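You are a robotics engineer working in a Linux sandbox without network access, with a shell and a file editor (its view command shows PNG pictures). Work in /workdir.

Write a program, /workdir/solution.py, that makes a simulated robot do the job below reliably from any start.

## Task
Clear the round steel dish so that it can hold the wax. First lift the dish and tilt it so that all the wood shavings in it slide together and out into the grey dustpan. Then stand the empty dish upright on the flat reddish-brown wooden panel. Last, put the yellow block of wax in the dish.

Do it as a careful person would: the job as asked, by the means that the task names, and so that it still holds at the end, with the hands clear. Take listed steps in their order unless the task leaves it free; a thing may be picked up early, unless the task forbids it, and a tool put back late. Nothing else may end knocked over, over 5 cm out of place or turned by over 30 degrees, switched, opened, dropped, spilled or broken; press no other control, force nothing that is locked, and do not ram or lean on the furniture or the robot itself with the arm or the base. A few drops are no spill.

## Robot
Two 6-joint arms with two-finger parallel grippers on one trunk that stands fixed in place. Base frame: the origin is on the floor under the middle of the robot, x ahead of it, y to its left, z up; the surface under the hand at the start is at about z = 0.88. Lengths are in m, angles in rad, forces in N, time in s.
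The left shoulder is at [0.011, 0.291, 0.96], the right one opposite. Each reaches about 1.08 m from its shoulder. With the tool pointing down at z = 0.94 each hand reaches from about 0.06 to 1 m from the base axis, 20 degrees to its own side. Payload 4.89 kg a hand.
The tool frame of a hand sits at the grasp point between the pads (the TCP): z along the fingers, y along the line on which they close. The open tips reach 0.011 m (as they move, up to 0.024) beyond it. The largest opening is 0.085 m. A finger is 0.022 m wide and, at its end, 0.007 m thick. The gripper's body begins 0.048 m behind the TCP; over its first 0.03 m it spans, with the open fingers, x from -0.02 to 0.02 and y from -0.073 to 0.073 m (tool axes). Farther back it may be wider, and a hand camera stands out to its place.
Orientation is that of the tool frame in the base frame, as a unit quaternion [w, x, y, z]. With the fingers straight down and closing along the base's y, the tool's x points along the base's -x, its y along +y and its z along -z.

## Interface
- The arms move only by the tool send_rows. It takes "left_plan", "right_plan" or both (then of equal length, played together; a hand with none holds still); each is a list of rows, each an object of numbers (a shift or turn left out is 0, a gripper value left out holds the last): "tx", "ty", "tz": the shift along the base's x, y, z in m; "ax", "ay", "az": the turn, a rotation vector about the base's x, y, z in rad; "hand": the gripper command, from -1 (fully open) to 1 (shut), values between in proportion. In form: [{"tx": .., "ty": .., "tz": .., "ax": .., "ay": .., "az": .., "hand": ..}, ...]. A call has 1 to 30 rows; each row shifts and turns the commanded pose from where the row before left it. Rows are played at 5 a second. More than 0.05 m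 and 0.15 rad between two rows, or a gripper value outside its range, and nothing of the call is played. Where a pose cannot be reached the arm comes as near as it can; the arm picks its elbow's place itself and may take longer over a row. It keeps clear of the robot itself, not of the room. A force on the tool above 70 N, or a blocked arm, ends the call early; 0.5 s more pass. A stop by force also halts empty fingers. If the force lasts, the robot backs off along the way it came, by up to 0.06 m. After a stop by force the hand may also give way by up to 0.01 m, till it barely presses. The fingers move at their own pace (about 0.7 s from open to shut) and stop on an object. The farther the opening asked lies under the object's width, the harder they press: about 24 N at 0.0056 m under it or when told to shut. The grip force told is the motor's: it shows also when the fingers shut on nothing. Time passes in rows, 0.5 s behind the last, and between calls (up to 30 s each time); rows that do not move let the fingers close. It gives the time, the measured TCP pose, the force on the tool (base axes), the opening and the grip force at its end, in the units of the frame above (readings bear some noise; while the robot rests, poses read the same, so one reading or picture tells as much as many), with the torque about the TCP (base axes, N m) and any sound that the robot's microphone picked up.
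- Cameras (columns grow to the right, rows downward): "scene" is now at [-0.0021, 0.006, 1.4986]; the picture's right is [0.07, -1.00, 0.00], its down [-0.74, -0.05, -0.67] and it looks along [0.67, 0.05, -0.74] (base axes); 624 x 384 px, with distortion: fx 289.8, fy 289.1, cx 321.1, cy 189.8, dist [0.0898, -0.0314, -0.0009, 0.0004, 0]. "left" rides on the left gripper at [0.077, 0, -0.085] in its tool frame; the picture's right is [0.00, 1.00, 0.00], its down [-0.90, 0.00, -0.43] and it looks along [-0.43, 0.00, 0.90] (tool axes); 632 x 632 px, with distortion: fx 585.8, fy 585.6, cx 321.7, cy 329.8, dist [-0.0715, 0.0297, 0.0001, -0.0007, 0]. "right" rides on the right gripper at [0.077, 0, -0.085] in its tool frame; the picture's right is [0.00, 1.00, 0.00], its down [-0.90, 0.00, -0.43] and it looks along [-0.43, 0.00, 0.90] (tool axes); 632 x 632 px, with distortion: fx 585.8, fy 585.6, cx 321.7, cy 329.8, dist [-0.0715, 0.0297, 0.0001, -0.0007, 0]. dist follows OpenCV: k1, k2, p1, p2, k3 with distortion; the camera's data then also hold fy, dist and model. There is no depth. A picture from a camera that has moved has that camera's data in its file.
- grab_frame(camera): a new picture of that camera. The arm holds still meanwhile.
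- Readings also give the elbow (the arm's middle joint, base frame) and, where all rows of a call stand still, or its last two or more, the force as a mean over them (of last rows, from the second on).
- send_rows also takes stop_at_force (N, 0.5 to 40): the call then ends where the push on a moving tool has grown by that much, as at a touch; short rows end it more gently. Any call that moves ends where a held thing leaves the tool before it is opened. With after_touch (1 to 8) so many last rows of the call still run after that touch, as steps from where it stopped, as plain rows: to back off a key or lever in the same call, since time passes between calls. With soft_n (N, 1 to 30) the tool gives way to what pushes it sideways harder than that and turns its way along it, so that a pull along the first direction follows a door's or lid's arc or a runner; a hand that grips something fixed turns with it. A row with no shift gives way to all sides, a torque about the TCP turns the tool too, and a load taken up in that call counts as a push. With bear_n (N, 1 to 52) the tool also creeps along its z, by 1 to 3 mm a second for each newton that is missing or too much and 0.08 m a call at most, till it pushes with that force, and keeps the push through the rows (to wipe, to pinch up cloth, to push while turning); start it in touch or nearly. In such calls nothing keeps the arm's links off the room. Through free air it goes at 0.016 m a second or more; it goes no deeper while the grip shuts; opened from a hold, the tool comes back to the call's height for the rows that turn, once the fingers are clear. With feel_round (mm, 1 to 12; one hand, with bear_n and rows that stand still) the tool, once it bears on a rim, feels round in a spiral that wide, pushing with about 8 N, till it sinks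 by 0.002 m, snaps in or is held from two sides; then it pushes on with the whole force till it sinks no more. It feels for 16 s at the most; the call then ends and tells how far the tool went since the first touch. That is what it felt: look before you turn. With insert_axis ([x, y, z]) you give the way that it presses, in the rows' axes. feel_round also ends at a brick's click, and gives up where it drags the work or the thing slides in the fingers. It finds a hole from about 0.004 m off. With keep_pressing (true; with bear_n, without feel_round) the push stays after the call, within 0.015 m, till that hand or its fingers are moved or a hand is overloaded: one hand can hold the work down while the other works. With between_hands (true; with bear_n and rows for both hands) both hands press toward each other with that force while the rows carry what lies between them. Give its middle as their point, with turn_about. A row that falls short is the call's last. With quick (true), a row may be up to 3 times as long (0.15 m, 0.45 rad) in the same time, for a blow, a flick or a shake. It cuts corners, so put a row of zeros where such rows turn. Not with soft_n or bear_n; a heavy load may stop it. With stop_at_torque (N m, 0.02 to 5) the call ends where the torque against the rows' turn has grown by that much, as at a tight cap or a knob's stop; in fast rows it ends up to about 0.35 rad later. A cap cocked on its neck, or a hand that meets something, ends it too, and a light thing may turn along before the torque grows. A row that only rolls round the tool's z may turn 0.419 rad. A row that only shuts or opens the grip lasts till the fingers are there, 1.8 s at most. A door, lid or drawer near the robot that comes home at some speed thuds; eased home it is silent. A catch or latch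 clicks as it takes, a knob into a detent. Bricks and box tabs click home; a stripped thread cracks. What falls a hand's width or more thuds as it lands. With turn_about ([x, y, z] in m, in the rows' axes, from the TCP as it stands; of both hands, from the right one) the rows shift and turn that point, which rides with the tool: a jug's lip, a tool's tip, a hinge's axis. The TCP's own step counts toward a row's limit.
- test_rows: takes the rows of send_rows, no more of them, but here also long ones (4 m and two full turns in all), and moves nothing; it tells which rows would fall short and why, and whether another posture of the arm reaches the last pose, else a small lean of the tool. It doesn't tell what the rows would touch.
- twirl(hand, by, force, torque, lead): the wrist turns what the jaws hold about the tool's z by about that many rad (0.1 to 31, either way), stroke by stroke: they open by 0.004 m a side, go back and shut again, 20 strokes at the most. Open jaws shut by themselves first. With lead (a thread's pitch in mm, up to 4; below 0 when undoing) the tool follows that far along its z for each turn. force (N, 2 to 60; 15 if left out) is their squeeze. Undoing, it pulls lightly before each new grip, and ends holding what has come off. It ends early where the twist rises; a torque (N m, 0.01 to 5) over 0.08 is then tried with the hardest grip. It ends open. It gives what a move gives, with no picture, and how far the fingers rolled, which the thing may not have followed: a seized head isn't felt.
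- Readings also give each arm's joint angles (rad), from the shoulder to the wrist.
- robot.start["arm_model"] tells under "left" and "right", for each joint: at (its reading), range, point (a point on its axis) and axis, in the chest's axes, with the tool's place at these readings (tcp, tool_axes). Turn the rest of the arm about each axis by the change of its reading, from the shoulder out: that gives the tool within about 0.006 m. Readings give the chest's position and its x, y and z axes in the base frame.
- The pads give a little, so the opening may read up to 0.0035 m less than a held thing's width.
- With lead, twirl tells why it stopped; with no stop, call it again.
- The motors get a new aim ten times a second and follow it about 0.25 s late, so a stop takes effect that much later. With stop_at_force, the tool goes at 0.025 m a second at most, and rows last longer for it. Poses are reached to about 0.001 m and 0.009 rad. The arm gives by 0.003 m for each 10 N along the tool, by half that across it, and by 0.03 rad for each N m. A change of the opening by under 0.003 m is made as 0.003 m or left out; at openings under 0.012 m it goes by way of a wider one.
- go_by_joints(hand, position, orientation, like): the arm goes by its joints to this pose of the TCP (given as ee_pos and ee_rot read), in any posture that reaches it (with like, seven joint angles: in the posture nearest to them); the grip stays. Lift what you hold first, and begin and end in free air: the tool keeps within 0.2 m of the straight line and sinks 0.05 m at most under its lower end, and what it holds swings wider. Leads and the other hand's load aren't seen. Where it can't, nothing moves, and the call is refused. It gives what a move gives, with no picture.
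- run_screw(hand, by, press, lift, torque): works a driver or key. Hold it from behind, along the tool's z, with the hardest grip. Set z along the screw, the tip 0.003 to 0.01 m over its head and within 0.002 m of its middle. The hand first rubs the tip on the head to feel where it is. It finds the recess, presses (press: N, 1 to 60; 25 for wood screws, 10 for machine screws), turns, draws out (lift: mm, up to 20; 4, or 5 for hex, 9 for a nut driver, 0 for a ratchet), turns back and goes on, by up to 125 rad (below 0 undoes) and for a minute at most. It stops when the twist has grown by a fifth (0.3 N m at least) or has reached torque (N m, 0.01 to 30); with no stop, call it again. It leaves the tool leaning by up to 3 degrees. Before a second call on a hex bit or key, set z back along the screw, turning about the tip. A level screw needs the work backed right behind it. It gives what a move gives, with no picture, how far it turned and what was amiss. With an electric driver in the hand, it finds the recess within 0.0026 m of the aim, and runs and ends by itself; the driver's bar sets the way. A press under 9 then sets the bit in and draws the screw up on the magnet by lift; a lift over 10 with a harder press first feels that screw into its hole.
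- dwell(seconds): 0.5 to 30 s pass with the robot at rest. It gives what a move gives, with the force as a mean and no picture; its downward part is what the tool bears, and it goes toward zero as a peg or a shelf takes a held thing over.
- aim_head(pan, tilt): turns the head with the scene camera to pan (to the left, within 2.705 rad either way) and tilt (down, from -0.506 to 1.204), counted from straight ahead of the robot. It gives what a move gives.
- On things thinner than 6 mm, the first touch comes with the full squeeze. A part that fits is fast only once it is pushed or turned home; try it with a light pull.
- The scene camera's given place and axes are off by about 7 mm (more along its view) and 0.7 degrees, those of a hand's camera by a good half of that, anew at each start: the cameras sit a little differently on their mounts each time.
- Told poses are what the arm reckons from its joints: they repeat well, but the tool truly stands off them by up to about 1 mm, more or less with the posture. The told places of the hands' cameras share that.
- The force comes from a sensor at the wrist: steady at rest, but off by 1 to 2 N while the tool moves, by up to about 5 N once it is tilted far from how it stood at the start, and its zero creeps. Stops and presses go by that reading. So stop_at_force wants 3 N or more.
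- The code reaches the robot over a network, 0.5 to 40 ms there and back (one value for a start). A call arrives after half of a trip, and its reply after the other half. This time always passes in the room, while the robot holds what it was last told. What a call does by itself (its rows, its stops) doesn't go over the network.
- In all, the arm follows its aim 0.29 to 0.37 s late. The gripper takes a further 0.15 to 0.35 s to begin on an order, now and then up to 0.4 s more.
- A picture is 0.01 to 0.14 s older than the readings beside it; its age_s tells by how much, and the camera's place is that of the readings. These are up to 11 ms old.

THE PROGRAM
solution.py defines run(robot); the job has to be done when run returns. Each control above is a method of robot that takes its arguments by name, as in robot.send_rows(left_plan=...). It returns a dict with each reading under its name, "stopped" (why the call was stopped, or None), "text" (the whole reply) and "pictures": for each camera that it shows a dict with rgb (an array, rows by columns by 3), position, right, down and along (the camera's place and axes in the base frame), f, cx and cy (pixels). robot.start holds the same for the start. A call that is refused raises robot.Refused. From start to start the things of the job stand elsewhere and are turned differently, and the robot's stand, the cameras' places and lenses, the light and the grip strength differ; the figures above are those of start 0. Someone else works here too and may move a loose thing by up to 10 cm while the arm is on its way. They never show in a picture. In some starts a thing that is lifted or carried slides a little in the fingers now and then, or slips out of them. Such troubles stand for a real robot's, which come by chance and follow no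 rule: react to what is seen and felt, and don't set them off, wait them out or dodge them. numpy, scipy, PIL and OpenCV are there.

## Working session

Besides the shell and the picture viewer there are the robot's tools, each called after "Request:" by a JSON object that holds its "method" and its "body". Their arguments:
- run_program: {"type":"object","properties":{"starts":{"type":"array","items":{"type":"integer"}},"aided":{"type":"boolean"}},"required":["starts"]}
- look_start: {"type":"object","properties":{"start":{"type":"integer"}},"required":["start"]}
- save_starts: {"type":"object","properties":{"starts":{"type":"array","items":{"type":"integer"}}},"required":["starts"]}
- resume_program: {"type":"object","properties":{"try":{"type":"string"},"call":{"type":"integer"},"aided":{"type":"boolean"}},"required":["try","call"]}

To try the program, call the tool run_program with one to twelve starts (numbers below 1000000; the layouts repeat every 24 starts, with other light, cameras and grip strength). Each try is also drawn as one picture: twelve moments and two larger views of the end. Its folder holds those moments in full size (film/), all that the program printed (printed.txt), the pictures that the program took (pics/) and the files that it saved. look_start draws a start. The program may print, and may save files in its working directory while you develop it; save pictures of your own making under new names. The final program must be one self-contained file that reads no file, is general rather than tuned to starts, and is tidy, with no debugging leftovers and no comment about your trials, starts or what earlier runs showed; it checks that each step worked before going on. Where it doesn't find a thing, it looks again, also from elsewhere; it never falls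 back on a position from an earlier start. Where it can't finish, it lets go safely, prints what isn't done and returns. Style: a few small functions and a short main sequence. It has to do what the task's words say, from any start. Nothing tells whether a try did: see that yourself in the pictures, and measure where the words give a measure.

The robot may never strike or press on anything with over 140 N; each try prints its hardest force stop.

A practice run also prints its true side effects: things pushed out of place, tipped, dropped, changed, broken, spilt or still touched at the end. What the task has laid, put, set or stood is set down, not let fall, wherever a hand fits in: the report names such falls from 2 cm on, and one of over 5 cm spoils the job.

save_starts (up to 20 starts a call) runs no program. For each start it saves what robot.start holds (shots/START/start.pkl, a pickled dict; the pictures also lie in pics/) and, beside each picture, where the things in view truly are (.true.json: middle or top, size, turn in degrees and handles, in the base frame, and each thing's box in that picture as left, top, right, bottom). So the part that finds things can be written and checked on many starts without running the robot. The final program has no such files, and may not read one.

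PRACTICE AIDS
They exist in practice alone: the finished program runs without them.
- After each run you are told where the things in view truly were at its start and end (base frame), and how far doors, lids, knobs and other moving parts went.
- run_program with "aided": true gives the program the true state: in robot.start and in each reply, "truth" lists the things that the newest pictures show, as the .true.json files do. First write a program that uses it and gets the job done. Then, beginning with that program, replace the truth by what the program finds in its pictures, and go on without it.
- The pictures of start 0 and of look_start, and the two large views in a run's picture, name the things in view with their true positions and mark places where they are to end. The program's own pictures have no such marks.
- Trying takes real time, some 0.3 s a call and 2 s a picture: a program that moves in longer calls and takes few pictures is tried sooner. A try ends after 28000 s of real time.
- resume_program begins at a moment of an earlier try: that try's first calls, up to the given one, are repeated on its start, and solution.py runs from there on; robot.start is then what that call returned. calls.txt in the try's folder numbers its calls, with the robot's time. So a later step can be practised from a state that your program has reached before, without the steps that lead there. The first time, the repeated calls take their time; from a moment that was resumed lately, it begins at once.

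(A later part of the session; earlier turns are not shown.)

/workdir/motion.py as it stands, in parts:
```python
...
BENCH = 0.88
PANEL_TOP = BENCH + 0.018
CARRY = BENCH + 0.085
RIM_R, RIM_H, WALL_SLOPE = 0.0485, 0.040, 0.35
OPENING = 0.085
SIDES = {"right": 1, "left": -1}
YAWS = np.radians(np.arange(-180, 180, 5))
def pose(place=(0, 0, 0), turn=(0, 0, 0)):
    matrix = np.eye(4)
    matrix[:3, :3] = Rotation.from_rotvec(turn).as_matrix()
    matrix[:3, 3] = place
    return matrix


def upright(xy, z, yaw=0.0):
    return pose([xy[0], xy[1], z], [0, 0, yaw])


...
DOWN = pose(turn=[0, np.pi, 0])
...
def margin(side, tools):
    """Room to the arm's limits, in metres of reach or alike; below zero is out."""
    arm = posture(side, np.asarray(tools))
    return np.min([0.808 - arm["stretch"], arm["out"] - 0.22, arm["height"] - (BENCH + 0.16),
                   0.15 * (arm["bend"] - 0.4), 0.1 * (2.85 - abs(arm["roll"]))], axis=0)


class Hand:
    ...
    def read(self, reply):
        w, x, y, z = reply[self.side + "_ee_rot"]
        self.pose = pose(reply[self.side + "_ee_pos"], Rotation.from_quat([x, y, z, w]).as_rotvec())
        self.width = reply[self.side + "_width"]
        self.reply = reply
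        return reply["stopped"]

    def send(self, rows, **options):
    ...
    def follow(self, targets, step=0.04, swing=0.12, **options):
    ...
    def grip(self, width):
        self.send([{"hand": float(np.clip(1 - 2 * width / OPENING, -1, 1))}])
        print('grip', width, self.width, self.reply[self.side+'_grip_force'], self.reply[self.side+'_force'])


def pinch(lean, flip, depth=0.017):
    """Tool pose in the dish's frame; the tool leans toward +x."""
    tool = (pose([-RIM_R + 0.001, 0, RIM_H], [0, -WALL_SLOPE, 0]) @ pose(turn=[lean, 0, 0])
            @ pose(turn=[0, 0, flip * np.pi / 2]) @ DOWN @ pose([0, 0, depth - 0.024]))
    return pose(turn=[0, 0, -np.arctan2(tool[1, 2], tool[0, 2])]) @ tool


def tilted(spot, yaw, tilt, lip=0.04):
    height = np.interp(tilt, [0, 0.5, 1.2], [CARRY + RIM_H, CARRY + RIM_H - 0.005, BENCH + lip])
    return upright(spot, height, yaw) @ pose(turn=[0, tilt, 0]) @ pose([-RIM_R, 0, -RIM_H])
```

View /workdir/v.png

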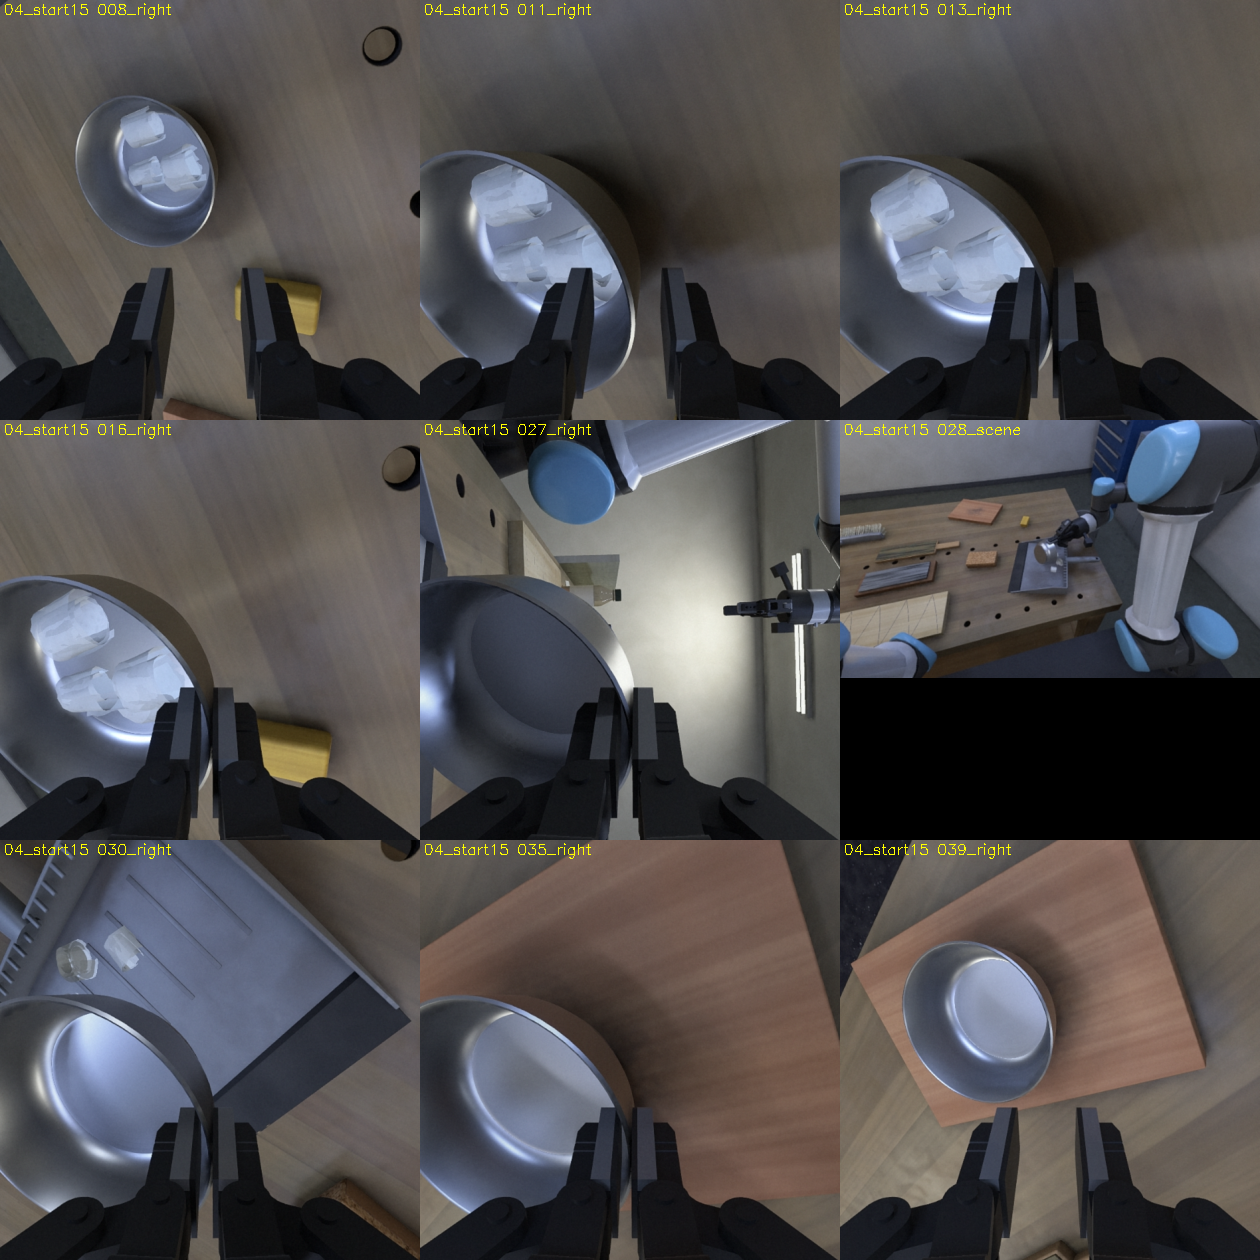

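View /workdir/runs/004_start15/film.png

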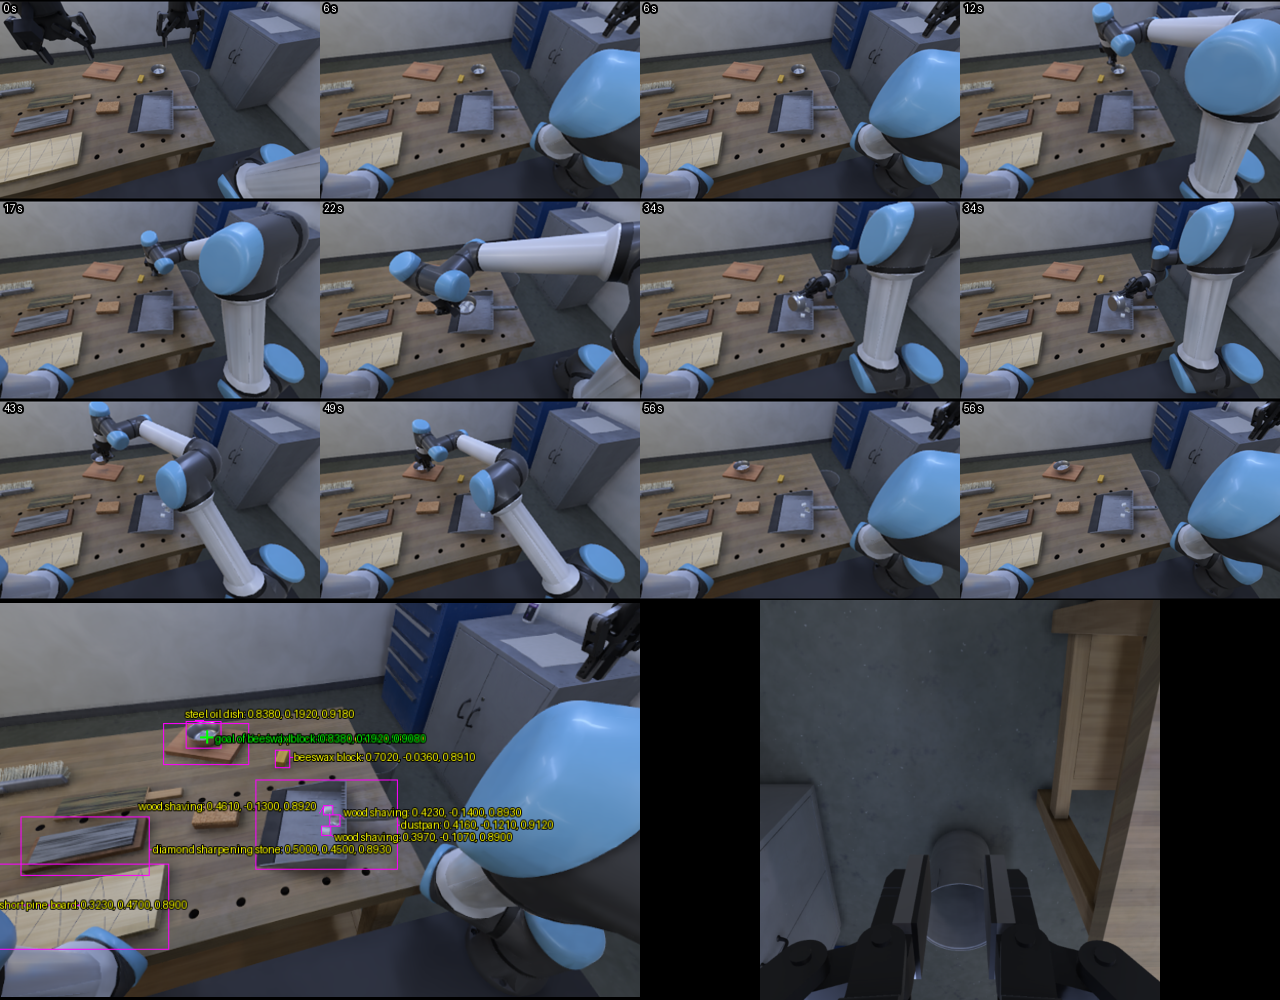

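```bash
cd /workdir; sed -i 's/RIM_R, RIM_H, WALL_SLOPE = 0.0485, 0.040, 0.35/RIM_R, RIM_H, WALL_SLOPE = 0.0485, 0.040, 0.28/; s/lip=0.04/lip=0.032/' motion.py
python3 - <<'E'
s=open('motion.py').read()
s=s.replace("        return r\n","        show(self.reply)\n        return r\n")
open('motion.py','w').write(s)
E
cat > body.py <<'E'
LAST={}
def tr(rep,name): return [t for t in rep['truth'] if t['name']==name]
def park(h):
    h.follow([pose([0.36,-0.56*SIDES[h.side],1.27])@DOWN])
def show(rep):
    for t in rep['truth']:
        if t['name'] in ('steel oil dish','dustpan','cherry panel','beeswax block'):
            k=(t['centre'],t['yaw'],t['tilt'])
            if LAST.get(t['name'])!=k: print('      ',t['name'],k)
            LAST[t['name']]=k
def xy(n): return np.array(LAST[n][0][:2])
def shav(rep):
    a=np.radians(LAST['dustpan'][1]); M=np.array([[np.cos(a),np.sin(a)],[-np.sin(a),np.cos(a)]])
    print('   shav(pan frame)',[(np.round(M@(np.array(t['centre'][:2])-xy('dustpan')),3).tolist(),t['centre'][2]) for t in tr(rep,'wood shaving')])
def clasp(lean,flip):
    return pose([0,0,0.005+0.011*abs(np.sin(lean))],[0,lean,0])@pose(turn=[0,0,flip*np.pi])@DOWN@pose([0,0,-0.0225])
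def run(robot):
    hands={s:Hand(robot,s) for s in SIDES}
    show(robot.start)
    for h in hands.values(): park(h)
    f=robot.grab_frame(camera='scene'); show(f)
    def trayat():
        pyaw=np.radians(LAST['dustpan'][1]); return xy('dustpan')+0.035*np.array([np.cos(pyaw),np.sin(pyaw)]),pyaw
    tray,pyaw=trayat(); dish=xy('steel oil dish'); panel=xy('cherry panel')
    best=None
    for side in SIDES:
        for lean in (0,-0.25,0.25,-0.45,0.45):
            for flip in (1,-1):
                G=pinch(lean,flip)
                m1=margin(side,[upright(dish,BENCH,y)@G for y in YAWS]); m3=margin(side,[upright(panel,PANEL_TOP,y)@G for y in YAWS])
                m2=margin(side,[[tilted(tray,y,t)@G for t in (0,0.7,1.4,2.05)] for y in YAWS]).min(1)
                c2=np.minimum(m2,0.02)-0.005*np.cos(YAWS-pyaw)
                sc=min(m1.max(),m3.max(),m2.max(),0.015)-0.02*abs(lean)
                if best is None or sc>best[0]: best=(sc,side,lean,flip,YAWS[m1.argmax()],YAWS[c2.argmax()],YAWS[m3.argmax()])
    print('PLAN',best,'panyaw',pyaw); sc,side,lean,flip,y1,y2,y3=best
    G=pinch(lean,flip); h=hands[side]
    h.grip(0.026)
    for b in (0.12,0.04):
        h.follow([upright(xy('steel oil dish'),BENCH,y1)@G@pose([0,0,-b])])
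    g=upright(xy('steel oil dish'),BENCH,y1)@G
    h.follow([g@pose([0,0,-0.035])])
    h.follow([g],step=0.005,stop_at_force=5)
    h.grip(0)
    back=-g[:3,2]*(CARRY-BENCH)/-g[2,2]
    if h.follow([pose(back)@g],step=0.012): return
    for k in range(2):
        spot=trayat()[0]-0.02*np.array([np.cos(y2),np.sin(y2)])
        if h.follow([tilted(spot,y2,0)@G],step=0.03): return
    for ts in ([0.25,0.5,0.7,0.9,1.05,1.2],[1.4,1.6,1.8,2.05]):
        if h.follow([tilted(spot,y2,t)@G for t in ts],swing=0.05): return
    shav(h.reply)
    if h.follow([pose([0,0,0.02])@tilted(spot,y2,t)@G for t in (2.05,1.6,1.2,0.8,0.4,0)]): return
    g=upright(xy('cherry panel'),PANEL_TOP,y3)@G
    if h.follow([pose(-g[:3,2]*0.08)@g],step=0.03): return
    g=upright(xy('cherry panel'),PANEL_TOP,y3)@G
    if h.follow([pose([0,0,0.012])@g],step=0.015): return
    h.follow([pose([0,0,-0.008])@g],step=0.002,stop_at_force=3)
    h.grip(0.02)
    h.follow([h.pose@pose([0,0,-0.1])],step=0.02)
    park(h)
    best=None
    for side in SIDES:
        for lean in (0,-0.2,0.2,-0.4,0.4):
            for flip in (0,1):
                G=clasp(lean,flip)
                m1=margin(side,upright(xy('beeswax block'),BENCH,np.radians(LAST['beeswax block'][1]))@G)
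                m3=margin(side,[upright(xy('steel oil dish'),PANEL_TOP+0.04,y)@G for y in YAWS])
                sc=min(m1,m3.max(),0.015)-0.02*abs(lean)
                if best is None or sc>best[0]: best=(sc,side,lean,flip,YAWS[m3.argmax()])
    print('PLAN',best); sc,side,lean,flip,y3=best
    G=clasp(lean,flip); h=hands[side]
    h.grip(0.055)
    W=lambda: upright(xy('beeswax block'),BENCH,np.radians(LAST['beeswax block'][1]))@G
    for b in (0.12,0.04,0.035): h.follow([W()@pose([0,0,-b])])
    h.follow([W()],step=0.005,stop_at_force=5)
    h.grip(0)
    if h.follow([pose([0,0,0.085])@h.pose],step=0.015): return
    g=upright(xy('steel oil dish'),PANEL_TOP+0.004,y3)@G
    if h.follow([pose([0,0,0.06])@g],step=0.03): return
    g=upright(xy('steel oil dish'),PANEL_TOP+0.004,y3)@G
    if h.follow([pose([0,0,0.02])@g],step=0.01): return
    h.follow([pose([0,0,-0.008])@g],step=0.002,stop_at_force=3)
    h.grip(0.041)
    h.follow([h.pose@pose([0,0,-0.1])],step=0.015)
    robot.grab_frame(camera=side)
    park(h)
E
cat motion.py body.py > solution.py
```

```text
(no output)
```

Request:
{"method": "run_program", "body": {"starts": [0,1,2,4,6,8,11,13,17,18,20,21], "aided": true}}

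```text
start 0: the program ran to its end; ended at 98 s after 36 calls; force stops 0; side effects: none; picture: runs/005_start0/film.png
truly, at the start (base frame, m): steel oil dish middle [0.821, -0.253, 0.9], turned -53.0 degrees; dustpan middle [0.513, -0.141, 0.912], turned 159.0 degrees; wood shaving middle [0.825, -0.27, 0.896], turned -53.0 degrees; wood shaving middle [0.81, -0.245, 0.893], turned -51.0 degrees; wood shaving middle [0.843, -0.238, 0.895], turned -53.0 degrees; cherry panel middle [0.871, 0.247, 0.889], turned -99.0 degrees; beeswax block middle [0.538, 0.22, 0.891], turned 76.0 degrees
truly, at the end (base frame, m): steel oil dish middle [0.874, 0.247, 0.918], turned 45.0 degrees; dustpan middle [0.513, -0.141, 0.912], turned 159.0 degrees; wood shaving middle [0.504, -0.169, 0.892], turned -150.0 degrees; wood shaving middle [0.476, -0.121, 0.894], turned 21.0 degrees; wood shaving middle [0.511, -0.109, 0.893], turned -104.0 degrees; cherry panel middle [0.871, 0.247, 0.889], turned -99.0 degrees; beeswax block middle [0.803, 0.268, 0.928], turned 175.0 degrees; short pine board middle [0.373, 0.42, 0.89], turned 180.0 degrees
64(-2.443460952792061))
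grip 0.055 0.0549 0.1 [0.2, -0.1, 0.5]
t=61.6 left [0.538 0.22  1.027] err [-0.0004  0.      0.0002] [0.001 0.006 0.001] F [0.2, -0.3, 0.3] [0.02, 0.01, 0.01] w 0.0549 0.1 [0.134, 0.061, 0.0, 1.805, 1.861, 1.571, 1.463]
t=62.9 left [0.538 0.22  0.948] err [0.0001 0.     0.0001] [-0.    -0.003  0.002] F [0.2, -0.1, 0.5] [0.02, 0.03, 0.02] w 0.0549 0.0 [0.134, 0.138, 0.0, 1.944, 2.084, 1.569, 1.463]
       beeswax block ([0.518, 0.225, 0.891], 72.0, 0)
t=63.8 left [0.518 0.225 0.942] err [ 0.0003  0.     -0.0006] [-0.003 -0.002 -0.001] F [-0.3, -0.2, 0.2] [0.05, -0.04, 0.0] w 0.0549 0.2 [0.129, 0.098, 0.0, 2.007, 2.108, 1.569, 1.382]
       beeswax block ([0.486, 0.233, 0.891], 48.0, 0)
t=66.5 left [0.486 0.233 0.908] err [0.0004 0.     0.001 ] [0.002 0.001 0.   ] F [0.4, 0.2, 0.4] [-0.02, 0.05, 0.01] w 0.0549 0.0 [0.12, 0.073, 0.0, 2.135, 2.206, 1.571, 0.958]
grip 0 0.032 23.9 [0.3, 0.1, 0.4]
t=70.6 left [0.486 0.233 0.993] err [-0.0009  0.      0.0003] [0. 0. 0.] F [0.1, 0.2, -0.8] [-0.03, 0.01, -0.01] w 0.032 23.6 [0.12, -0.04, 0.0, 2.0, 1.958, 1.571, 0.958]
       beeswax block ([0.485, 0.233, 0.976], 48.0, 0)
t=75.2 left [0.874 0.247 0.99 ] err [-0.1058 -0.0015  0.0008] [-0.007 -0.005 -0.832] F [0.0, -0.2, -0.3] [0.03, 0.0, 0.0] w 0.032 23.9 [0.054, 0.581, 0.0, 1.204, 1.787, 1.562, 3.061]
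       beeswax block ([0.769, 0.245, 0.973], 172.0, 1)
t=76.2 left [0.874 0.247 0.95 ] err [-0.1047 -0.0013  0.0394] [-0.009 -0.005 -0.834] F [0.0, 0.0, -0.2] [-0.01, 0.0, 0.02] w 0.032 24.1 [0.054, 0.583, 0.0, 1.203, 1.789, 1.562, 3.06]
       beeswax block ([0.77, 0.245, 0.972], 172.0, 1)
STOP stopped in row 14 (left hand): the force on the tool changed by as much as was asked; the commanded pose now lies on the row's line, as far along as the tool got
t=86.2 left [0.874 0.247 0.922] err [-0.0673  0.0266  0.0455] [-0.074 -0.031 -0.774] F [-0.1, 0.0, 2.6] [0.05, -0.09, 0.01] w 0.032 24.0 [-0.009, 0.667, 0.0, 1.124, 1.791, 1.494, 3.056]
       beeswax block ([0.808, 0.272, 0.95], 175.0, 4)
grip 0.041 0.0408 0.1 [0.4, -0.1, 0.1]
t=90.7 left [0.808 0.28  1.065] err [-0.0001 -0.0004  0.    ] [0.002 0.    0.008] F [0.2, 0.1, 0.0] [-0.01, 0.03, -0.01] w 0.0408 0.0 [-0.017, 0.637, 0.0, 0.923, 1.56, 1.494, 3.058]
       beeswax block ([0.803, 0.268, 0.928], 175.0, 50)
t=97.5 left [0.36 0.56 1.27] err [ 0.0005  0.0021 -0.0002] [ 0.006 -0.002  0.008] F [-0.2, -0.4, 0.2] [0.06, -0.03, -0.01] w 0.0408 0.0 [-0.855, -0.377, 0.0, 1.538, 1.166, 1.573, -0.846]

start 1: the program ran to its end; ended at 83 s after 35 calls; force stops 0; side effects: none; picture: runs/005_start1/film.png
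truly, at the start (base frame, m): steel oil dish middle [0.788, -0.25, 0.9], turned -55.0 degrees; dustpan middle [0.461, -0.204, 0.912], turned -88.0 degrees; wood shaving middle [0.792, -0.267, 0.896], turned -54.0 degrees; wood shaving middle [0.777, -0.241, 0.893], turned -53.0 degrees; wood shaving middle [0.81, -0.235, 0.895], turned -55.0 degrees; cherry panel middle [0.867, 0.108, 0.889], turned 130.0 degrees; beeswax block middle [0.683, 0.042, 0.891], turned 70.0 degrees; sanding block middle [0.51, 0.11, 0.895], turned -100.0 degrees
truly, at the end (base frame, m): steel oil dish middle [0.873, 0.104, 0.918], turned -4.0 degrees; dustpan middle [0.461, -0.204, 0.912], turned -88.0 degrees; wood shaving middle [0.467, -0.29, 0.892], turned -178.0 degrees; wood shaving middle [0.492, -0.265, 0.89], turned -50.0 degrees; wood shaving middle [0.496, -0.235, 0.892], turned -135.0 degrees; cherry panel middle [0.867, 0.108, 0.889], turned 130.0 degrees; beeswax block middle [0.873, 0.104, 0.916], turned -20.0 degrees; short pine board middle [0.323, 0.42, 0.89], turned 180.0 degrees; diamond sharpening stone middle [0.5, 0.4, 0.893], turned -179.0 degrees; felt polishing block middle [0.58, 0.665, 0.893], turned 180.0 degrees
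  0.0002] [-0.004 -0.004 -0.002] F [1.1, -0.5, -0.7] [0.07, 0.17, -0.01] w 0.02 0.0 [-0.853, -0.38, 0.0, 1.539, 1.162, 1.571, -0.853]
PLAN (0.011, 'left', -0.2, 0, np.float64(-0.3490658503988659))
grip 0.055 0.0552 0.0 [-0.1, -0.2, 0.1]
t=59.9 left [0.673 0.015 1.027] err [-0.0006 -0.0007  0.0001] [-0.001 -0.003  0.   ] F [1.0, -0.4, 0.4] [0.03, 0.11, 0.06] w 0.0552 0.1 [0.466, 0.613, 0.0, 1.065, 1.658, 1.77, 1.693]
t=61.1 left [0.679 0.03  0.948] err [0.0004 0.0005 0.0005] [-0.002  0.003  0.001] F [1.1, -1.3, 0.5] [0.12, 0.1, 0.07] w 0.0552 0.0 [0.442, 0.644, 0.0, 1.215, 1.838, 1.766, 1.665]
t=62.0 left [0.679 0.031 0.944] err [-0.0001 -0.0002 -0.0003] [-0.002  0.003  0.001] F [1.1, -1.0, 0.1] [0.13, 0.11, 0.08] w 0.0552 0.0 [0.442, 0.648, 0.0, 1.223, 1.852, 1.766, 1.665]
t=64.0 left [0.681 0.038 0.909] err [-0.0001  0.0004 -0.    ] [0.006 0.001 0.001] F [1.1, -1.2, 0.6] [0.14, 0.1, 0.1] w 0.0552 0.0 [0.435, 0.674, 0.0, 1.274, 1.925, 1.775, 1.658]
grip 0 0.032 34.8 [1.2, -1.2, 0.8]
t=68.0 left [0.681 0.038 0.994] err [0.     0.0002 0.0001] [0. 0. 0.] F [1.2, -1.1, -0.7] [0.17, 0.12, 0.05] w 0.032 35.0 [0.435, 0.611, 0.0, 1.152, 1.745, 1.777, 1.658]
       beeswax block ([0.683, 0.042, 0.976], 70.0, 0)
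t=71.5 left [0.869 0.106 0.991] err [ 0.0003 -0.0004  0.0002] [ 0.    -0.003 -0.002] F [0.2, 0.3, 0.5] [-0.02, 0.0, 0.0] w 0.032 34.7 [0.208, 0.852, 0.0, 0.799, 1.852, 1.545, -0.14]
       beeswax block ([0.873, 0.103, 0.973], -20.0, 1)
t=73.1 left [0.869 0.106 0.951] err [0.0001 0.0004 0.0002] [ 0.    -0.003 -0.   ] F [-0.1, 0.4, 0.7] [-0.04, -0.03, 0.0] w 0.032 34.2 [0.208, 0.866, 0.0, 0.876, 1.943, 1.545, -0.138]
       beeswax block ([0.873, 0.103, 0.933], -20.0, 1)
STOP stopped in row 11 (left hand): the force on the tool changed by as much as was asked; the commanded pose now lies on the row's line, as far along as the tool got
t=75.7 left [0.869 0.106 0.923] err [0.0003 0.0003 0.012 ] [ 0.002  0.006 -0.   ] F [-0.1, 0.3, 1.6] [-0.03, -0.03, 0.0] w 0.032 34.8 [0.208, 0.881, 0.0, 0.887, 1.958, 1.543, -0.138]
       beeswax block ([0.873, 0.104, 0.916], -20.0, 0)
grip 0.041 0.0408 0.0 [-0.1, 0.2, 1.0]
t=79.0 left [0.851 0.112 1.033] err [-0.0006 -0.0006 -0.0002] [0. 0. 0.] F [0.3, 0.3, 0.1] [-0.01, 0.01, -0.02] w 0.0408 0.1 [0.206, 0.785, 0.0, 0.806, 1.784, 1.543, -0.141]
t=83.3 left [0.36 0.56 1.27] err [-0.0013  0.0001  0.0008] [-0.004 -0.01  -0.   ] F [-0.3, -0.6, 0.1] [0.1, -0.06, 0.01] w 0.0408 0.0 [-0.864, -0.384, 0.0, 1.539, 1.159, 1.562, -0.864]

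start 2: the program ran to its end; ended at 82 s after 35 calls; force stops 0; side effects: none; picture: runs/005_start2/film.png
truly, at the start (base frame, m): steel oil dish middle [0.894, -0.164, 0.9], turned -129.0 degrees; dustpan middle [0.595, -0.109, 0.912], turned -7.0 degrees; wood shaving middle [0.879, -0.173, 0.896], turned -129.0 degrees; wood shaving middle [0.9, -0.152, 0.893], turned -127.0 degrees; wood shaving middle [0.914, -0.182, 0.895], turned -129.0 degrees; cherry panel middle [0.885, 0.044, 0.889], turned -10.0 degrees; beeswax block middle [0.835, 0.278, 0.891], turned 20.0 degrees; sanding block middle [0.56, 0.11, 0.895], turned -100.0 degrees; diamond sharpening stone middle [0.55, 0.4, 0.893], turned -179.0 degrees; short pine board middle [0.373, 0.42, 0.89], turned 180.0 degrees
truly, at the end (base frame, m): steel oil dish middle [0.893, 0.041, 0.918], turned -92.0 degrees; dustpan middle [0.595, -0.109, 0.912], turned -7.0 degrees; wood shaving middle [0.588, -0.14, 0.892], turned 97.0 degrees; wood shaving middle [0.647, -0.146, 0.89], turned 159.0 degrees; wood shaving middle [0.638, -0.122, 0.894], turned -165.0 degrees; cherry panel middle [0.885, 0.044, 0.889], turned -10.0 degrees; beeswax block middle [0.893, 0.042, 0.916], turned -25.0 degrees; short pine board middle [0.373, 0.42, 0.89], turned 180.0 degrees
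 -0.0012] [ 0.008 -0.002 -0.004] F [0.1, 0.3, -0.2] [-0.04, 0.03, 0.0] w 0.02 0.0 [-0.853, -0.379, 0.0, 1.539, 1.155, 1.564, -0.85]
PLAN (0.011, 'left', -0.2, 0, np.float64(-0.4363323129985824))
grip 0.055 0.0553 0.0 [-0.2, -0.1, 0.3]
t=59.0 left [0.808 0.268 1.027] err [-0.0002  0.0006 -0.0006] [0.002 0.005 0.005] F [0.2, -0.6, 0.6] [0.06, 0.03, 0.04] w 0.0553 0.0 [0.049, 0.567, 0.0, 1.19, 1.936, 1.649, 0.394]
t=60.1 left [0.823 0.274 0.948] err [-0.0002 -0.0002  0.0001] [-0.001 -0.006 -0.006] F [0.2, -0.5, 0.5] [0.05, 0.03, 0.03] w 0.0553 0.0 [0.04, 0.646, 0.0, 1.272, 2.107, 1.644, 0.377]
t=61.0 left [0.824 0.274 0.944] err [0.0001 0.0001 0.0001] [0.    0.003 0.004] F [0.2, -0.7, 0.6] [0.07, 0.02, 0.01] w 0.0553 0.0 [0.04, 0.654, 0.0, 1.265, 2.103, 1.648, 0.386]
t=63.3 left [0.831 0.276 0.909] err [0.0005 0.0003 0.0004] [0.    0.003 0.004] F [0.5, -0.2, 0.6] [0.01, 0.08, 0.04] w 0.0553 0.0 [0.035, 0.7, 0.0, 1.279, 2.162, 1.646, 0.38]
grip 0 0.032 19.9 [0.2, -0.9, 0.6]
t=66.8 left [0.831 0.277 0.995] err [-0.0006  0.0001 -0.0003] [-0.002 -0.    -0.   ] F [0.2, -0.3, -0.4] [0.02, 0.0, 0.01] w 0.032 19.3 [0.035, 0.63, 0.0, 1.173, 1.99, 1.644, 0.375]
       beeswax block ([0.835, 0.278, 0.976], 20.0, 0)
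t=69.3 left [0.889 0.043 0.991] err [ 0.0003 -0.001   0.0008] [-0.002  0.004  0.003] F [-0.1, -0.6, -0.2] [0.06, 0.0, 0.02] w 0.032 20.2 [0.271, 1.028, 0.0, 0.464, 1.688, 1.536, -0.159]
       beeswax block ([0.893, 0.04, 0.973], -25.0, 0)
t=71.0 left [0.889 0.043 0.951] err [ 0.0004  0.0006 -0.0005] [ 0.004 -0.006 -0.005] F [0.4, -0.3, 0.2] [0.03, 0.05, 0.01] w 0.032 19.7 [0.271, 1.018, 0.0, 0.593, 1.813, 1.543, -0.168]
       beeswax block ([0.893, 0.042, 0.932], -26.0, 0)
STOP stopped in row 11 (left hand): the force on the tool changed by as much as was asked; the commanded pose now lies on the row's line, as far along as the tool got
t=73.6 left [0.889 0.043 0.923] err [0.0003 0.0006 0.0115] [-0.004 -0.002  0.003] F [0.5, -0.9, 0.9] [0.09, 0.03, 0.03] w 0.032 19.8 [0.269, 1.021, 0.0, 0.628, 1.852, 1.536, -0.161]
       beeswax block ([0.893, 0.042, 0.916], -25.0, 0)
grip 0.041 0.0412 0.0 [0.1, -0.2, 0.5]
t=77.0 left [0.871 0.052 1.033] err [-0.0001 -0.0005 -0.0004] [0. 0. 0.] F [-0.2, -0.5, 0.7] [0.07, 0.0, 0.01] w 0.0412 0.1 [0.265, 0.937, 0.0, 0.538, 1.677, 1.536, -0.164]
t=81.6 left [0.36 0.56 1.27] err [-0.0004  0.0009 -0.0007] [-0.004 -0.    -0.006] F [0.0, 0.0, 0.4] [0.0, -0.01, 0.01] w 0.0412 0.1 [-0.857, -0.377, 0.0, 1.538, 1.159, 1.569, -0.862]

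start 4: the program ran to its end; ended at 97 s after 37 calls; force stops 0; side effects: none; picture: runs/005_start4/film.png
truly, at the start (base frame, m): steel oil dish middle [0.836, -0.216, 0.9], turned -108.0 degrees; dustpan middle [0.383, -0.19, 0.912], turned 48.0 degrees; wood shaving middle [0.825, -0.23, 0.896], turned -107.0 degrees; wood shaving middle [0.837, -0.202, 0.893], turned -106.0 degrees; wood shaving middle [0.861, -0.225, 0.895], turned -107.0 degrees; cherry panel middle [0.862, 0.154, 0.889], turned -154.0 degrees; beeswax block middle [0.701, -0.103, 0.891], turned 81.0 degrees; sanding block middle [0.51, 0.11, 0.895], turned -100.0 degrees
truly, at the end (base frame, m): steel oil dish middle [0.868, 0.158, 0.918], turned -58.0 degrees; dustpan middle [0.383, -0.19, 0.912], turned 48.0 degrees; wood shaving middle [0.394, -0.228, 0.892], turned -89.0 degrees; wood shaving middle [0.389, -0.191, 0.89], turned 53.0 degrees; wood shaving middle [0.407, -0.205, 0.892], turned 137.0 degrees; cherry panel middle [0.862, 0.154, 0.889], turned -154.0 degrees; beeswax block middle [0.825, 0.098, 0.909], turned 169.0 degrees; short pine board middle [0.323, 0.42, 0.89], turned 180.0 degrees; diamond sharpening stone middle [0.5, 0.4, 0.893], turned -179.0 degrees; felt polishing block middle [0.58, 0.665, 0.893], turned 180.0 degrees
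53 0.1 [0.1, -0.7, -0.5]
t=61.7 left [ 0.701 -0.103  1.027] err [-0.0007  0.     -0.0008] [ 0.     0.003 -0.   ] F [0.3, 0.0, -0.5] [-0.01, 0.05, 0.02] w 0.0553 0.1 [0.522, 0.873, 0.0, 0.609, 1.478, 1.571, 1.936]
t=62.8 left [ 0.701 -0.103  0.948] err [0.     0.0008 0.0001] [-0.001  0.002 -0.001] F [0.3, -0.5, -0.1] [0.06, 0.02, 0.01] w 0.0553 0.1 [0.52, 0.874, 0.0, 0.806, 1.682, 1.569, 1.932]
t=63.6 left [ 0.701 -0.103  0.942] err [ 0.0001 -0.0003  0.    ] [-0.001  0.002 -0.001] F [0.2, 0.0, -0.3] [0.0, 0.03, 0.01] w 0.0553 0.0 [0.522, 0.878, 0.0, 0.813, 1.691, 1.569, 1.934]
t=65.9 left [ 0.701 -0.103  0.908] err [-0.0001 -0.0003 -0.0007] [-0.001  0.002 -0.001] F [-0.2, 0.1, -0.3] [-0.01, -0.02, 0.01] w 0.0553 0.2 [0.522, 0.895, 0.0, 0.873, 1.768, 1.569, 1.934]
grip 0 0.032 31.6 [-0.5, 0.0, -0.2]
t=69.8 left [ 0.701 -0.103  0.992] err [-0.0002  0.0002  0.    ] [0. 0. 0.] F [0.3, -0.5, -0.7] [0.07, 0.04, -0.01] w 0.032 31.4 [0.522, 0.867, 0.0, 0.705, 1.573, 1.573, 1.936]
       beeswax block ([0.7, -0.103, 0.976], 81.0, 0)
t=72.8 left [0.865 0.152 0.99 ] err [-0.0842 -0.1297  0.0014] [-0.     0.005 -1.383] F [-0.2, -0.9, -1.0] [0.11, -0.03, 0.0] w 0.032 31.4 [0.342, 0.857, 0.0, 0.726, 1.581, 1.573, 3.058]
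       beeswax block ([0.781, 0.022, 0.975], 156.0, 0)
t=73.7 left [0.865 0.152 0.95 ] err [-0.0833 -0.1273  0.0412] [-0.     0.005 -1.377] F [-0.1, -0.3, -1.0] [0.03, -0.01, 0.0] w 0.032 31.8 [0.339, 0.855, 0.0, 0.731, 1.583, 1.574, 3.063]
       beeswax block ([0.781, 0.025, 0.975], 156.0, 0)
STOP stopped in row 5 (left hand): the force on the tool changed by as much as was asked; the commanded pose now lies on the row's line, as far along as the tool got
t=88.4 left [0.865 0.152 0.922] err [-0.0419 -0.0412  0.0457] [-0.104 -0.045 -1.226] F [0.3, -0.2, 0.1] [0.03, 0.02, -0.01] w 0.032 31.3 [0.19, 0.845, 0.0, 0.815, 1.658, 1.464, 3.065]
       steel oil dish ([0.868, 0.157, 0.918], -58.0, 0)
       beeswax block ([0.823, 0.109, 0.951], 165.0, 6)
grip 0.041 0.0408 0.1 [0.7, 0.5, -0.5]
t=91.7 left [0.825 0.122 1.066] err [ 0.0002 -0.0001 -0.0003] [-0.    -0.002  0.   ] F [0.6, 0.1, -0.4] [-0.01, 0.09, -0.03] w 0.0408 0.0 [0.173, 0.85, 0.0, 0.552, 1.4, 1.456, 3.047]
       steel oil dish ([0.868, 0.158, 0.918], -58.0, 0)
       beeswax block ([0.825, 0.098, 0.909], 169.0, 0)
t=97.2 left [0.36 0.56 1.27] err [-0.0006  0.0012 -0.0007] [-0.004 -0.006 -0.   ] F [0.3, -0.1, -0.6] [0.02, 0.04, -0.01] w 0.0408 0.0 [-0.864, -0.38, 0.0, 1.541, 1.162, 1.564, -0.864]

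start 6: the program ran to its end; ended at 76 s after 37 calls; force stops 0; side effects: pressed on bench with the arm or base; picture: runs/005_start6/film.png
truly, at the start (base frame, m): steel oil dish middle [0.491, 0.234, 0.9], turned -125.0 degrees; dustpan middle [0.713, 0.28, 0.912], turned -93.0 degrees; wood shaving middle [0.477, 0.225, 0.896], turned -125.0 degrees; wood shaving middle [0.496, 0.247, 0.893], turned -123.0 degrees; wood shaving middle [0.513, 0.218, 0.895], turned -125.0 degrees; cherry panel middle [0.271, -0.233, 0.889], turned -95.0 degrees; beeswax block middle [0.35, 0.083, 0.891], turned 52.0 degrees; sanding block middle [0.64, -0.06, 0.895], turned 80.0 degrees; leather strop middle [0.521, -0.306, 0.888], turned -1.0 degrees; diamond sharpening stone middle [0.65, -0.35, 0.893], turned 1.0 degrees
truly, at the end (base frame, m): steel oil dish middle [0.313, -0.265, 0.918], turned 17.0 degrees; dustpan middle [0.714, 0.282, 0.912], turned -93.0 degrees; wood shaving middle [0.703, 0.258, 0.893], turned -102.0 degrees; wood shaving middle [0.759, 0.29, 0.893], turned 162.0 degrees; wood shaving middle [0.729, 0.262, 0.892], turned 158.0 degrees; cherry panel middle [0.314, -0.255, 0.889], turned -76.0 degrees; beeswax block middle [0.335, -0.107, 0.891], turned 124.0 degrees; leather strop middle [0.521, -0.306, 0.888], turned -1.0 degrees; sanding block middle [0.64, -0.06, 0.895], turned 80.0 degrees; hand brush middle [0.392, -0.61, 0.898], turned 90.0 degrees; felt polishing block middle [0.571, -0.615, 0.893], turned 0.0 degrees; diamond sharpening stone middle [0.65, -0.35, 0.893], turned 1.0 degrees
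thing outside); the commanded pose is now the measured one
t=55.5 left [0.35  0.083 1.027] err [0.0066 0.4496 0.2377] [ 0.009 -0.014 -0.966] F [-0.2, 0.1, -0.2] [0.01, -0.03, -0.01] w 0.0548 0.0 [-0.806, -0.422, 0.0, 1.578, 1.166, 1.56, -0.864]
STOP stopped in row 2 (left hand): the arm was blocked (upper arm on something outside); the commanded pose is now the measured one
t=56.2 left [0.35  0.083 0.948] err [0.0062 0.4466 0.3165] [ 0.008 -0.017 -0.962] F [-0.4, -1.7, 0.5] [0.19, -0.05, 0.0] w 0.0548 0.1 [-0.803, -0.428, 0.0, 1.583, 1.166, 1.559, -0.857]
t=59.8 left [0.35  0.083 0.942] err [0.0006 0.0026 0.0002] [0.003 0.004 0.002] F [0.3, 0.1, 0.0] [-0.01, 0.05, -0.02] w 0.0548 0.1 [0.548, -0.031, 0.0, 2.136, 2.098, 1.571, 1.459]
t=62.0 left [0.35  0.083 0.908] err [0.0004 0.0009 0.0006] [-0.008 -0.002  0.002] F [-0.6, -0.4, 0.2] [0.08, -0.07, -0.01] w 0.0548 0.1 [0.55, 0.021, 0.0, 2.196, 2.222, 1.566, 1.459]
grip 0 0.0318 41.7 [0.1, -0.2, -0.3]
t=65.3 left [0.351 0.084 0.993] err [-0.0005  0.0004  0.    ] [0. 0. 0.] F [-0.3, 0.0, -0.6] [0.01, -0.05, -0.01] w 0.0318 42.1 [0.553, -0.094, 0.0, 2.053, 1.962, 1.573, 1.461]
       beeswax block ([0.35, 0.083, 0.976], 52.0, 0)
t=68.3 left [ 0.313 -0.265  0.99 ] err [0.0181 0.161  0.0012] [-0.004 -0.007 -1.117] F [-0.3, -0.1, 0.0] [0.03, -0.03, 0.0] w 0.0318 42.3 [0.864, 0.255, 0.0, 1.681, 1.941, 1.569, 3.063]
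       beeswax block ([0.331, -0.105, 0.974], 126.0, 1)
t=69.1 left [ 0.313 -0.265  0.95 ] err [0.0186 0.1605 0.0411] [-0.004 -0.007 -1.117] F [0.2, 0.2, 0.0] [0.0, 0.04, -0.01] w 0.0318 41.3 [0.864, 0.257, 0.0, 1.677, 1.941, 1.571, 3.063]
       beeswax block ([0.332, -0.105, 0.974], 126.0, 1)
t=72.2 left [ 0.313 -0.265  0.922] err [0.0213 0.1585 0.0661] [-0.019  0.003 -1.11 ] F [0.6, -0.1, -0.2] [0.04, 0.1, -0.01] w 0.0318 41.5 [0.855, 0.264, 0.0, 1.674, 1.941, 1.553, 3.061]
       beeswax block ([0.334, -0.107, 0.971], 126.0, 1)
grip 0.041 0.0407 0.1 [0.1, -0.6, 0.3]
t=75.4 left [ 0.336 -0.105  1.088] err [-0.0002  0.0001  0.0001] [0. 0. 0.] F [-0.1, -0.1, -0.2] [0.04, -0.02, -0.01] w 0.0407 0.0 [0.852, 0.206, 0.0, 1.484, 1.693, 1.553, 3.058]
       beeswax block ([0.335, -0.107, 0.891], 124.0, 0)
STOP stopped in row 2 (right hand): the arm was blocked (upper arm on something outside); the commanded pose is now the measured one
t=76.3 left [0.36 0.56 1.27] err [-0.0242 -0.6585 -0.1799] [0.005 0.02  2.183] F [-0.6, 0.1, 0.0] [0.0, -0.08, 0.0] w 0.0407 0.0 [0.845, 0.194, 0.0, 1.494, 1.689, 1.553, 3.026]

start 8: the program ran to its end; ended at 83 s after 35 calls; force stops 0; side effects: none; picture: runs/005_start8/film.png
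truly, at the start (base frame, m): steel oil dish middle [0.866, -0.338, 0.9], turned 22.0 degrees; dustpan middle [0.389, -0.264, 0.912], turned 44.0 degrees; wood shaving middle [0.883, -0.338, 0.896], turned 22.0 degrees; wood shaving middle [0.855, -0.347, 0.893], turned 24.0 degrees; wood shaving middle [0.856, -0.313, 0.895], turned 22.0 degrees; cherry panel middle [0.831, 0.284, 0.889], turned -131.0 degrees; beeswax block middle [0.64, 0.098, 0.891], turned 107.0 degrees; sanding block middle [0.51, 0.06, 0.895], turned -100.0 degrees
truly, at the end (base frame, m): steel oil dish middle [0.821, 0.297, 0.918], turned 149.0 degrees; dustpan middle [0.389, -0.264, 0.912], turned 44.0 degrees; wood shaving middle [0.426, -0.282, 0.894], turned 21.0 degrees; wood shaving middle [0.417, -0.261, 0.89], turned 144.0 degrees; wood shaving middle [0.38, -0.291, 0.892], turned -116.0 degrees; cherry panel middle [0.831, 0.284, 0.889], turned -131.0 degrees; beeswax block middle [0.82, 0.297, 0.916], turned -5.0 degrees; short pine board middle [0.323, 0.37, 0.89], turned 180.0 degrees; felt polishing block middle [0.58, 0.615, 0.893], turned 180.0 degrees
 0.    0.004] F [-0.5, 0.1, 0.6] [-0.01, -0.08, 0.01] w 0.0553 0.1 [0.304, 0.459, 0.0, 1.506, 1.963, 1.573, 2.176]
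       beeswax block ([0.672, 0.085, 0.891], 100.0, 0)
t=63.8 left [0.672 0.085 0.942] err [ 0.      0.0002 -0.0005] [-0.004  0.001  0.002] F [-0.3, 0.3, 0.8] [-0.08, -0.06, -0.02] w 0.0553 0.1 [0.305, 0.539, 0.0, 1.398, 1.937, 1.567, 2.053]
       beeswax block ([0.708, 0.07, 0.891], 97.0, 0)
STOP stopped in row 10 (left hand): the force on the tool changed by as much as was asked; the commanded pose now lies on the row's line, as far along as the tool got
t=66.2 left [0.708 0.07  0.908] err [-0.0108  0.0051  0.0128] [-0.001 -0.001  0.007] F [0.0, -0.2, -0.4] [0.03, 0.0, -0.01] w 0.0553 0.0 [0.309, 0.618, 0.0, 1.328, 1.95, 1.569, 2.009]
       beeswax block ([0.698, 0.065, 0.891], 98.0, 0)
grip 0 0.032 25.9 [-0.2, 0.4, 0.3]
t=69.5 left [0.696 0.075 1.004] err [ 0.0001  0.0003 -0.0002] [-0.002  0.001 -0.   ] F [-0.3, 0.0, -1.1] [-0.01, -0.03, -0.02] w 0.032 26.1 [0.309, 0.56, 0.0, 1.201, 1.763, 1.569, 2.009]
       beeswax block ([0.698, 0.064, 0.976], 97.0, 0)
t=73.3 left [0.83  0.295 0.99 ] err [-0.0004 -0.0008  0.0002] [-0.004 -0.002  0.001] F [-0.2, 0.2, -0.5] [-0.03, -0.04, 0.0] w 0.032 26.3 [-0.012, 0.716, 0.0, 0.983, 1.698, 1.567, -0.098]
       beeswax block ([0.818, 0.296, 0.96], -5.0, 3)
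t=74.9 left [0.83  0.295 0.95 ] err [ 0.0007 -0.0001  0.0004] [ 0.006 -0.004 -0.007] F [0.1, 0.0, 0.4] [0.03, -0.02, 0.0] w 0.032 25.8 [-0.01, 0.735, 0.0, 1.051, 1.789, 1.576, -0.103]
       steel oil dish ([0.821, 0.297, 0.918], 149.0, 0)
       beeswax block ([0.819, 0.297, 0.92], -5.0, 4)
STOP stopped in row 4 (left hand): the force on the tool changed by as much as was asked; the commanded pose now lies on the row's line, as far along as the tool got
t=76.1 left [0.83  0.295 0.922] err [ 0.0005 -0.0001  0.0262] [ 0.006 -0.002 -0.005] F [0.1, -0.1, 0.7] [-0.01, -0.01, 0.01] w 0.032 25.6 [-0.01, 0.737, 0.0, 1.052, 1.792, 1.576, -0.103]
       beeswax block ([0.819, 0.297, 0.918], -5.0, 3)
grip 0.041 0.0409 0.1 [-0.3, 0.4, -0.1]
t=79.4 left [0.83  0.294 1.048] err [-0.0004 -0.0002 -0.0003] [-0.    -0.002 -0.002] F [-0.6, 0.1, -0.7] [-0.01, -0.08, -0.02] w 0.0409 0.2 [-0.009, 0.707, 0.0, 0.848, 1.559, 1.576, -0.103]
       beeswax block ([0.82, 0.297, 0.916], -5.0, 0)
t=83.2 left [0.36 0.56 1.27] err [ 0.0008 -0.0006 -0.0009] [-0.006  0.     0.006] F [-0.8, -0.4, 0.1] [0.06, -0.11, 0.0] w 0.0409 0.0 [-0.853, -0.375, 0.0, 1.536, 1.157, 1.567, -0.848]

start 11: the program ran to its end; ended at 86 s after 35 calls; force stops 0; side effects: none; picture: runs/005_start11/film.png
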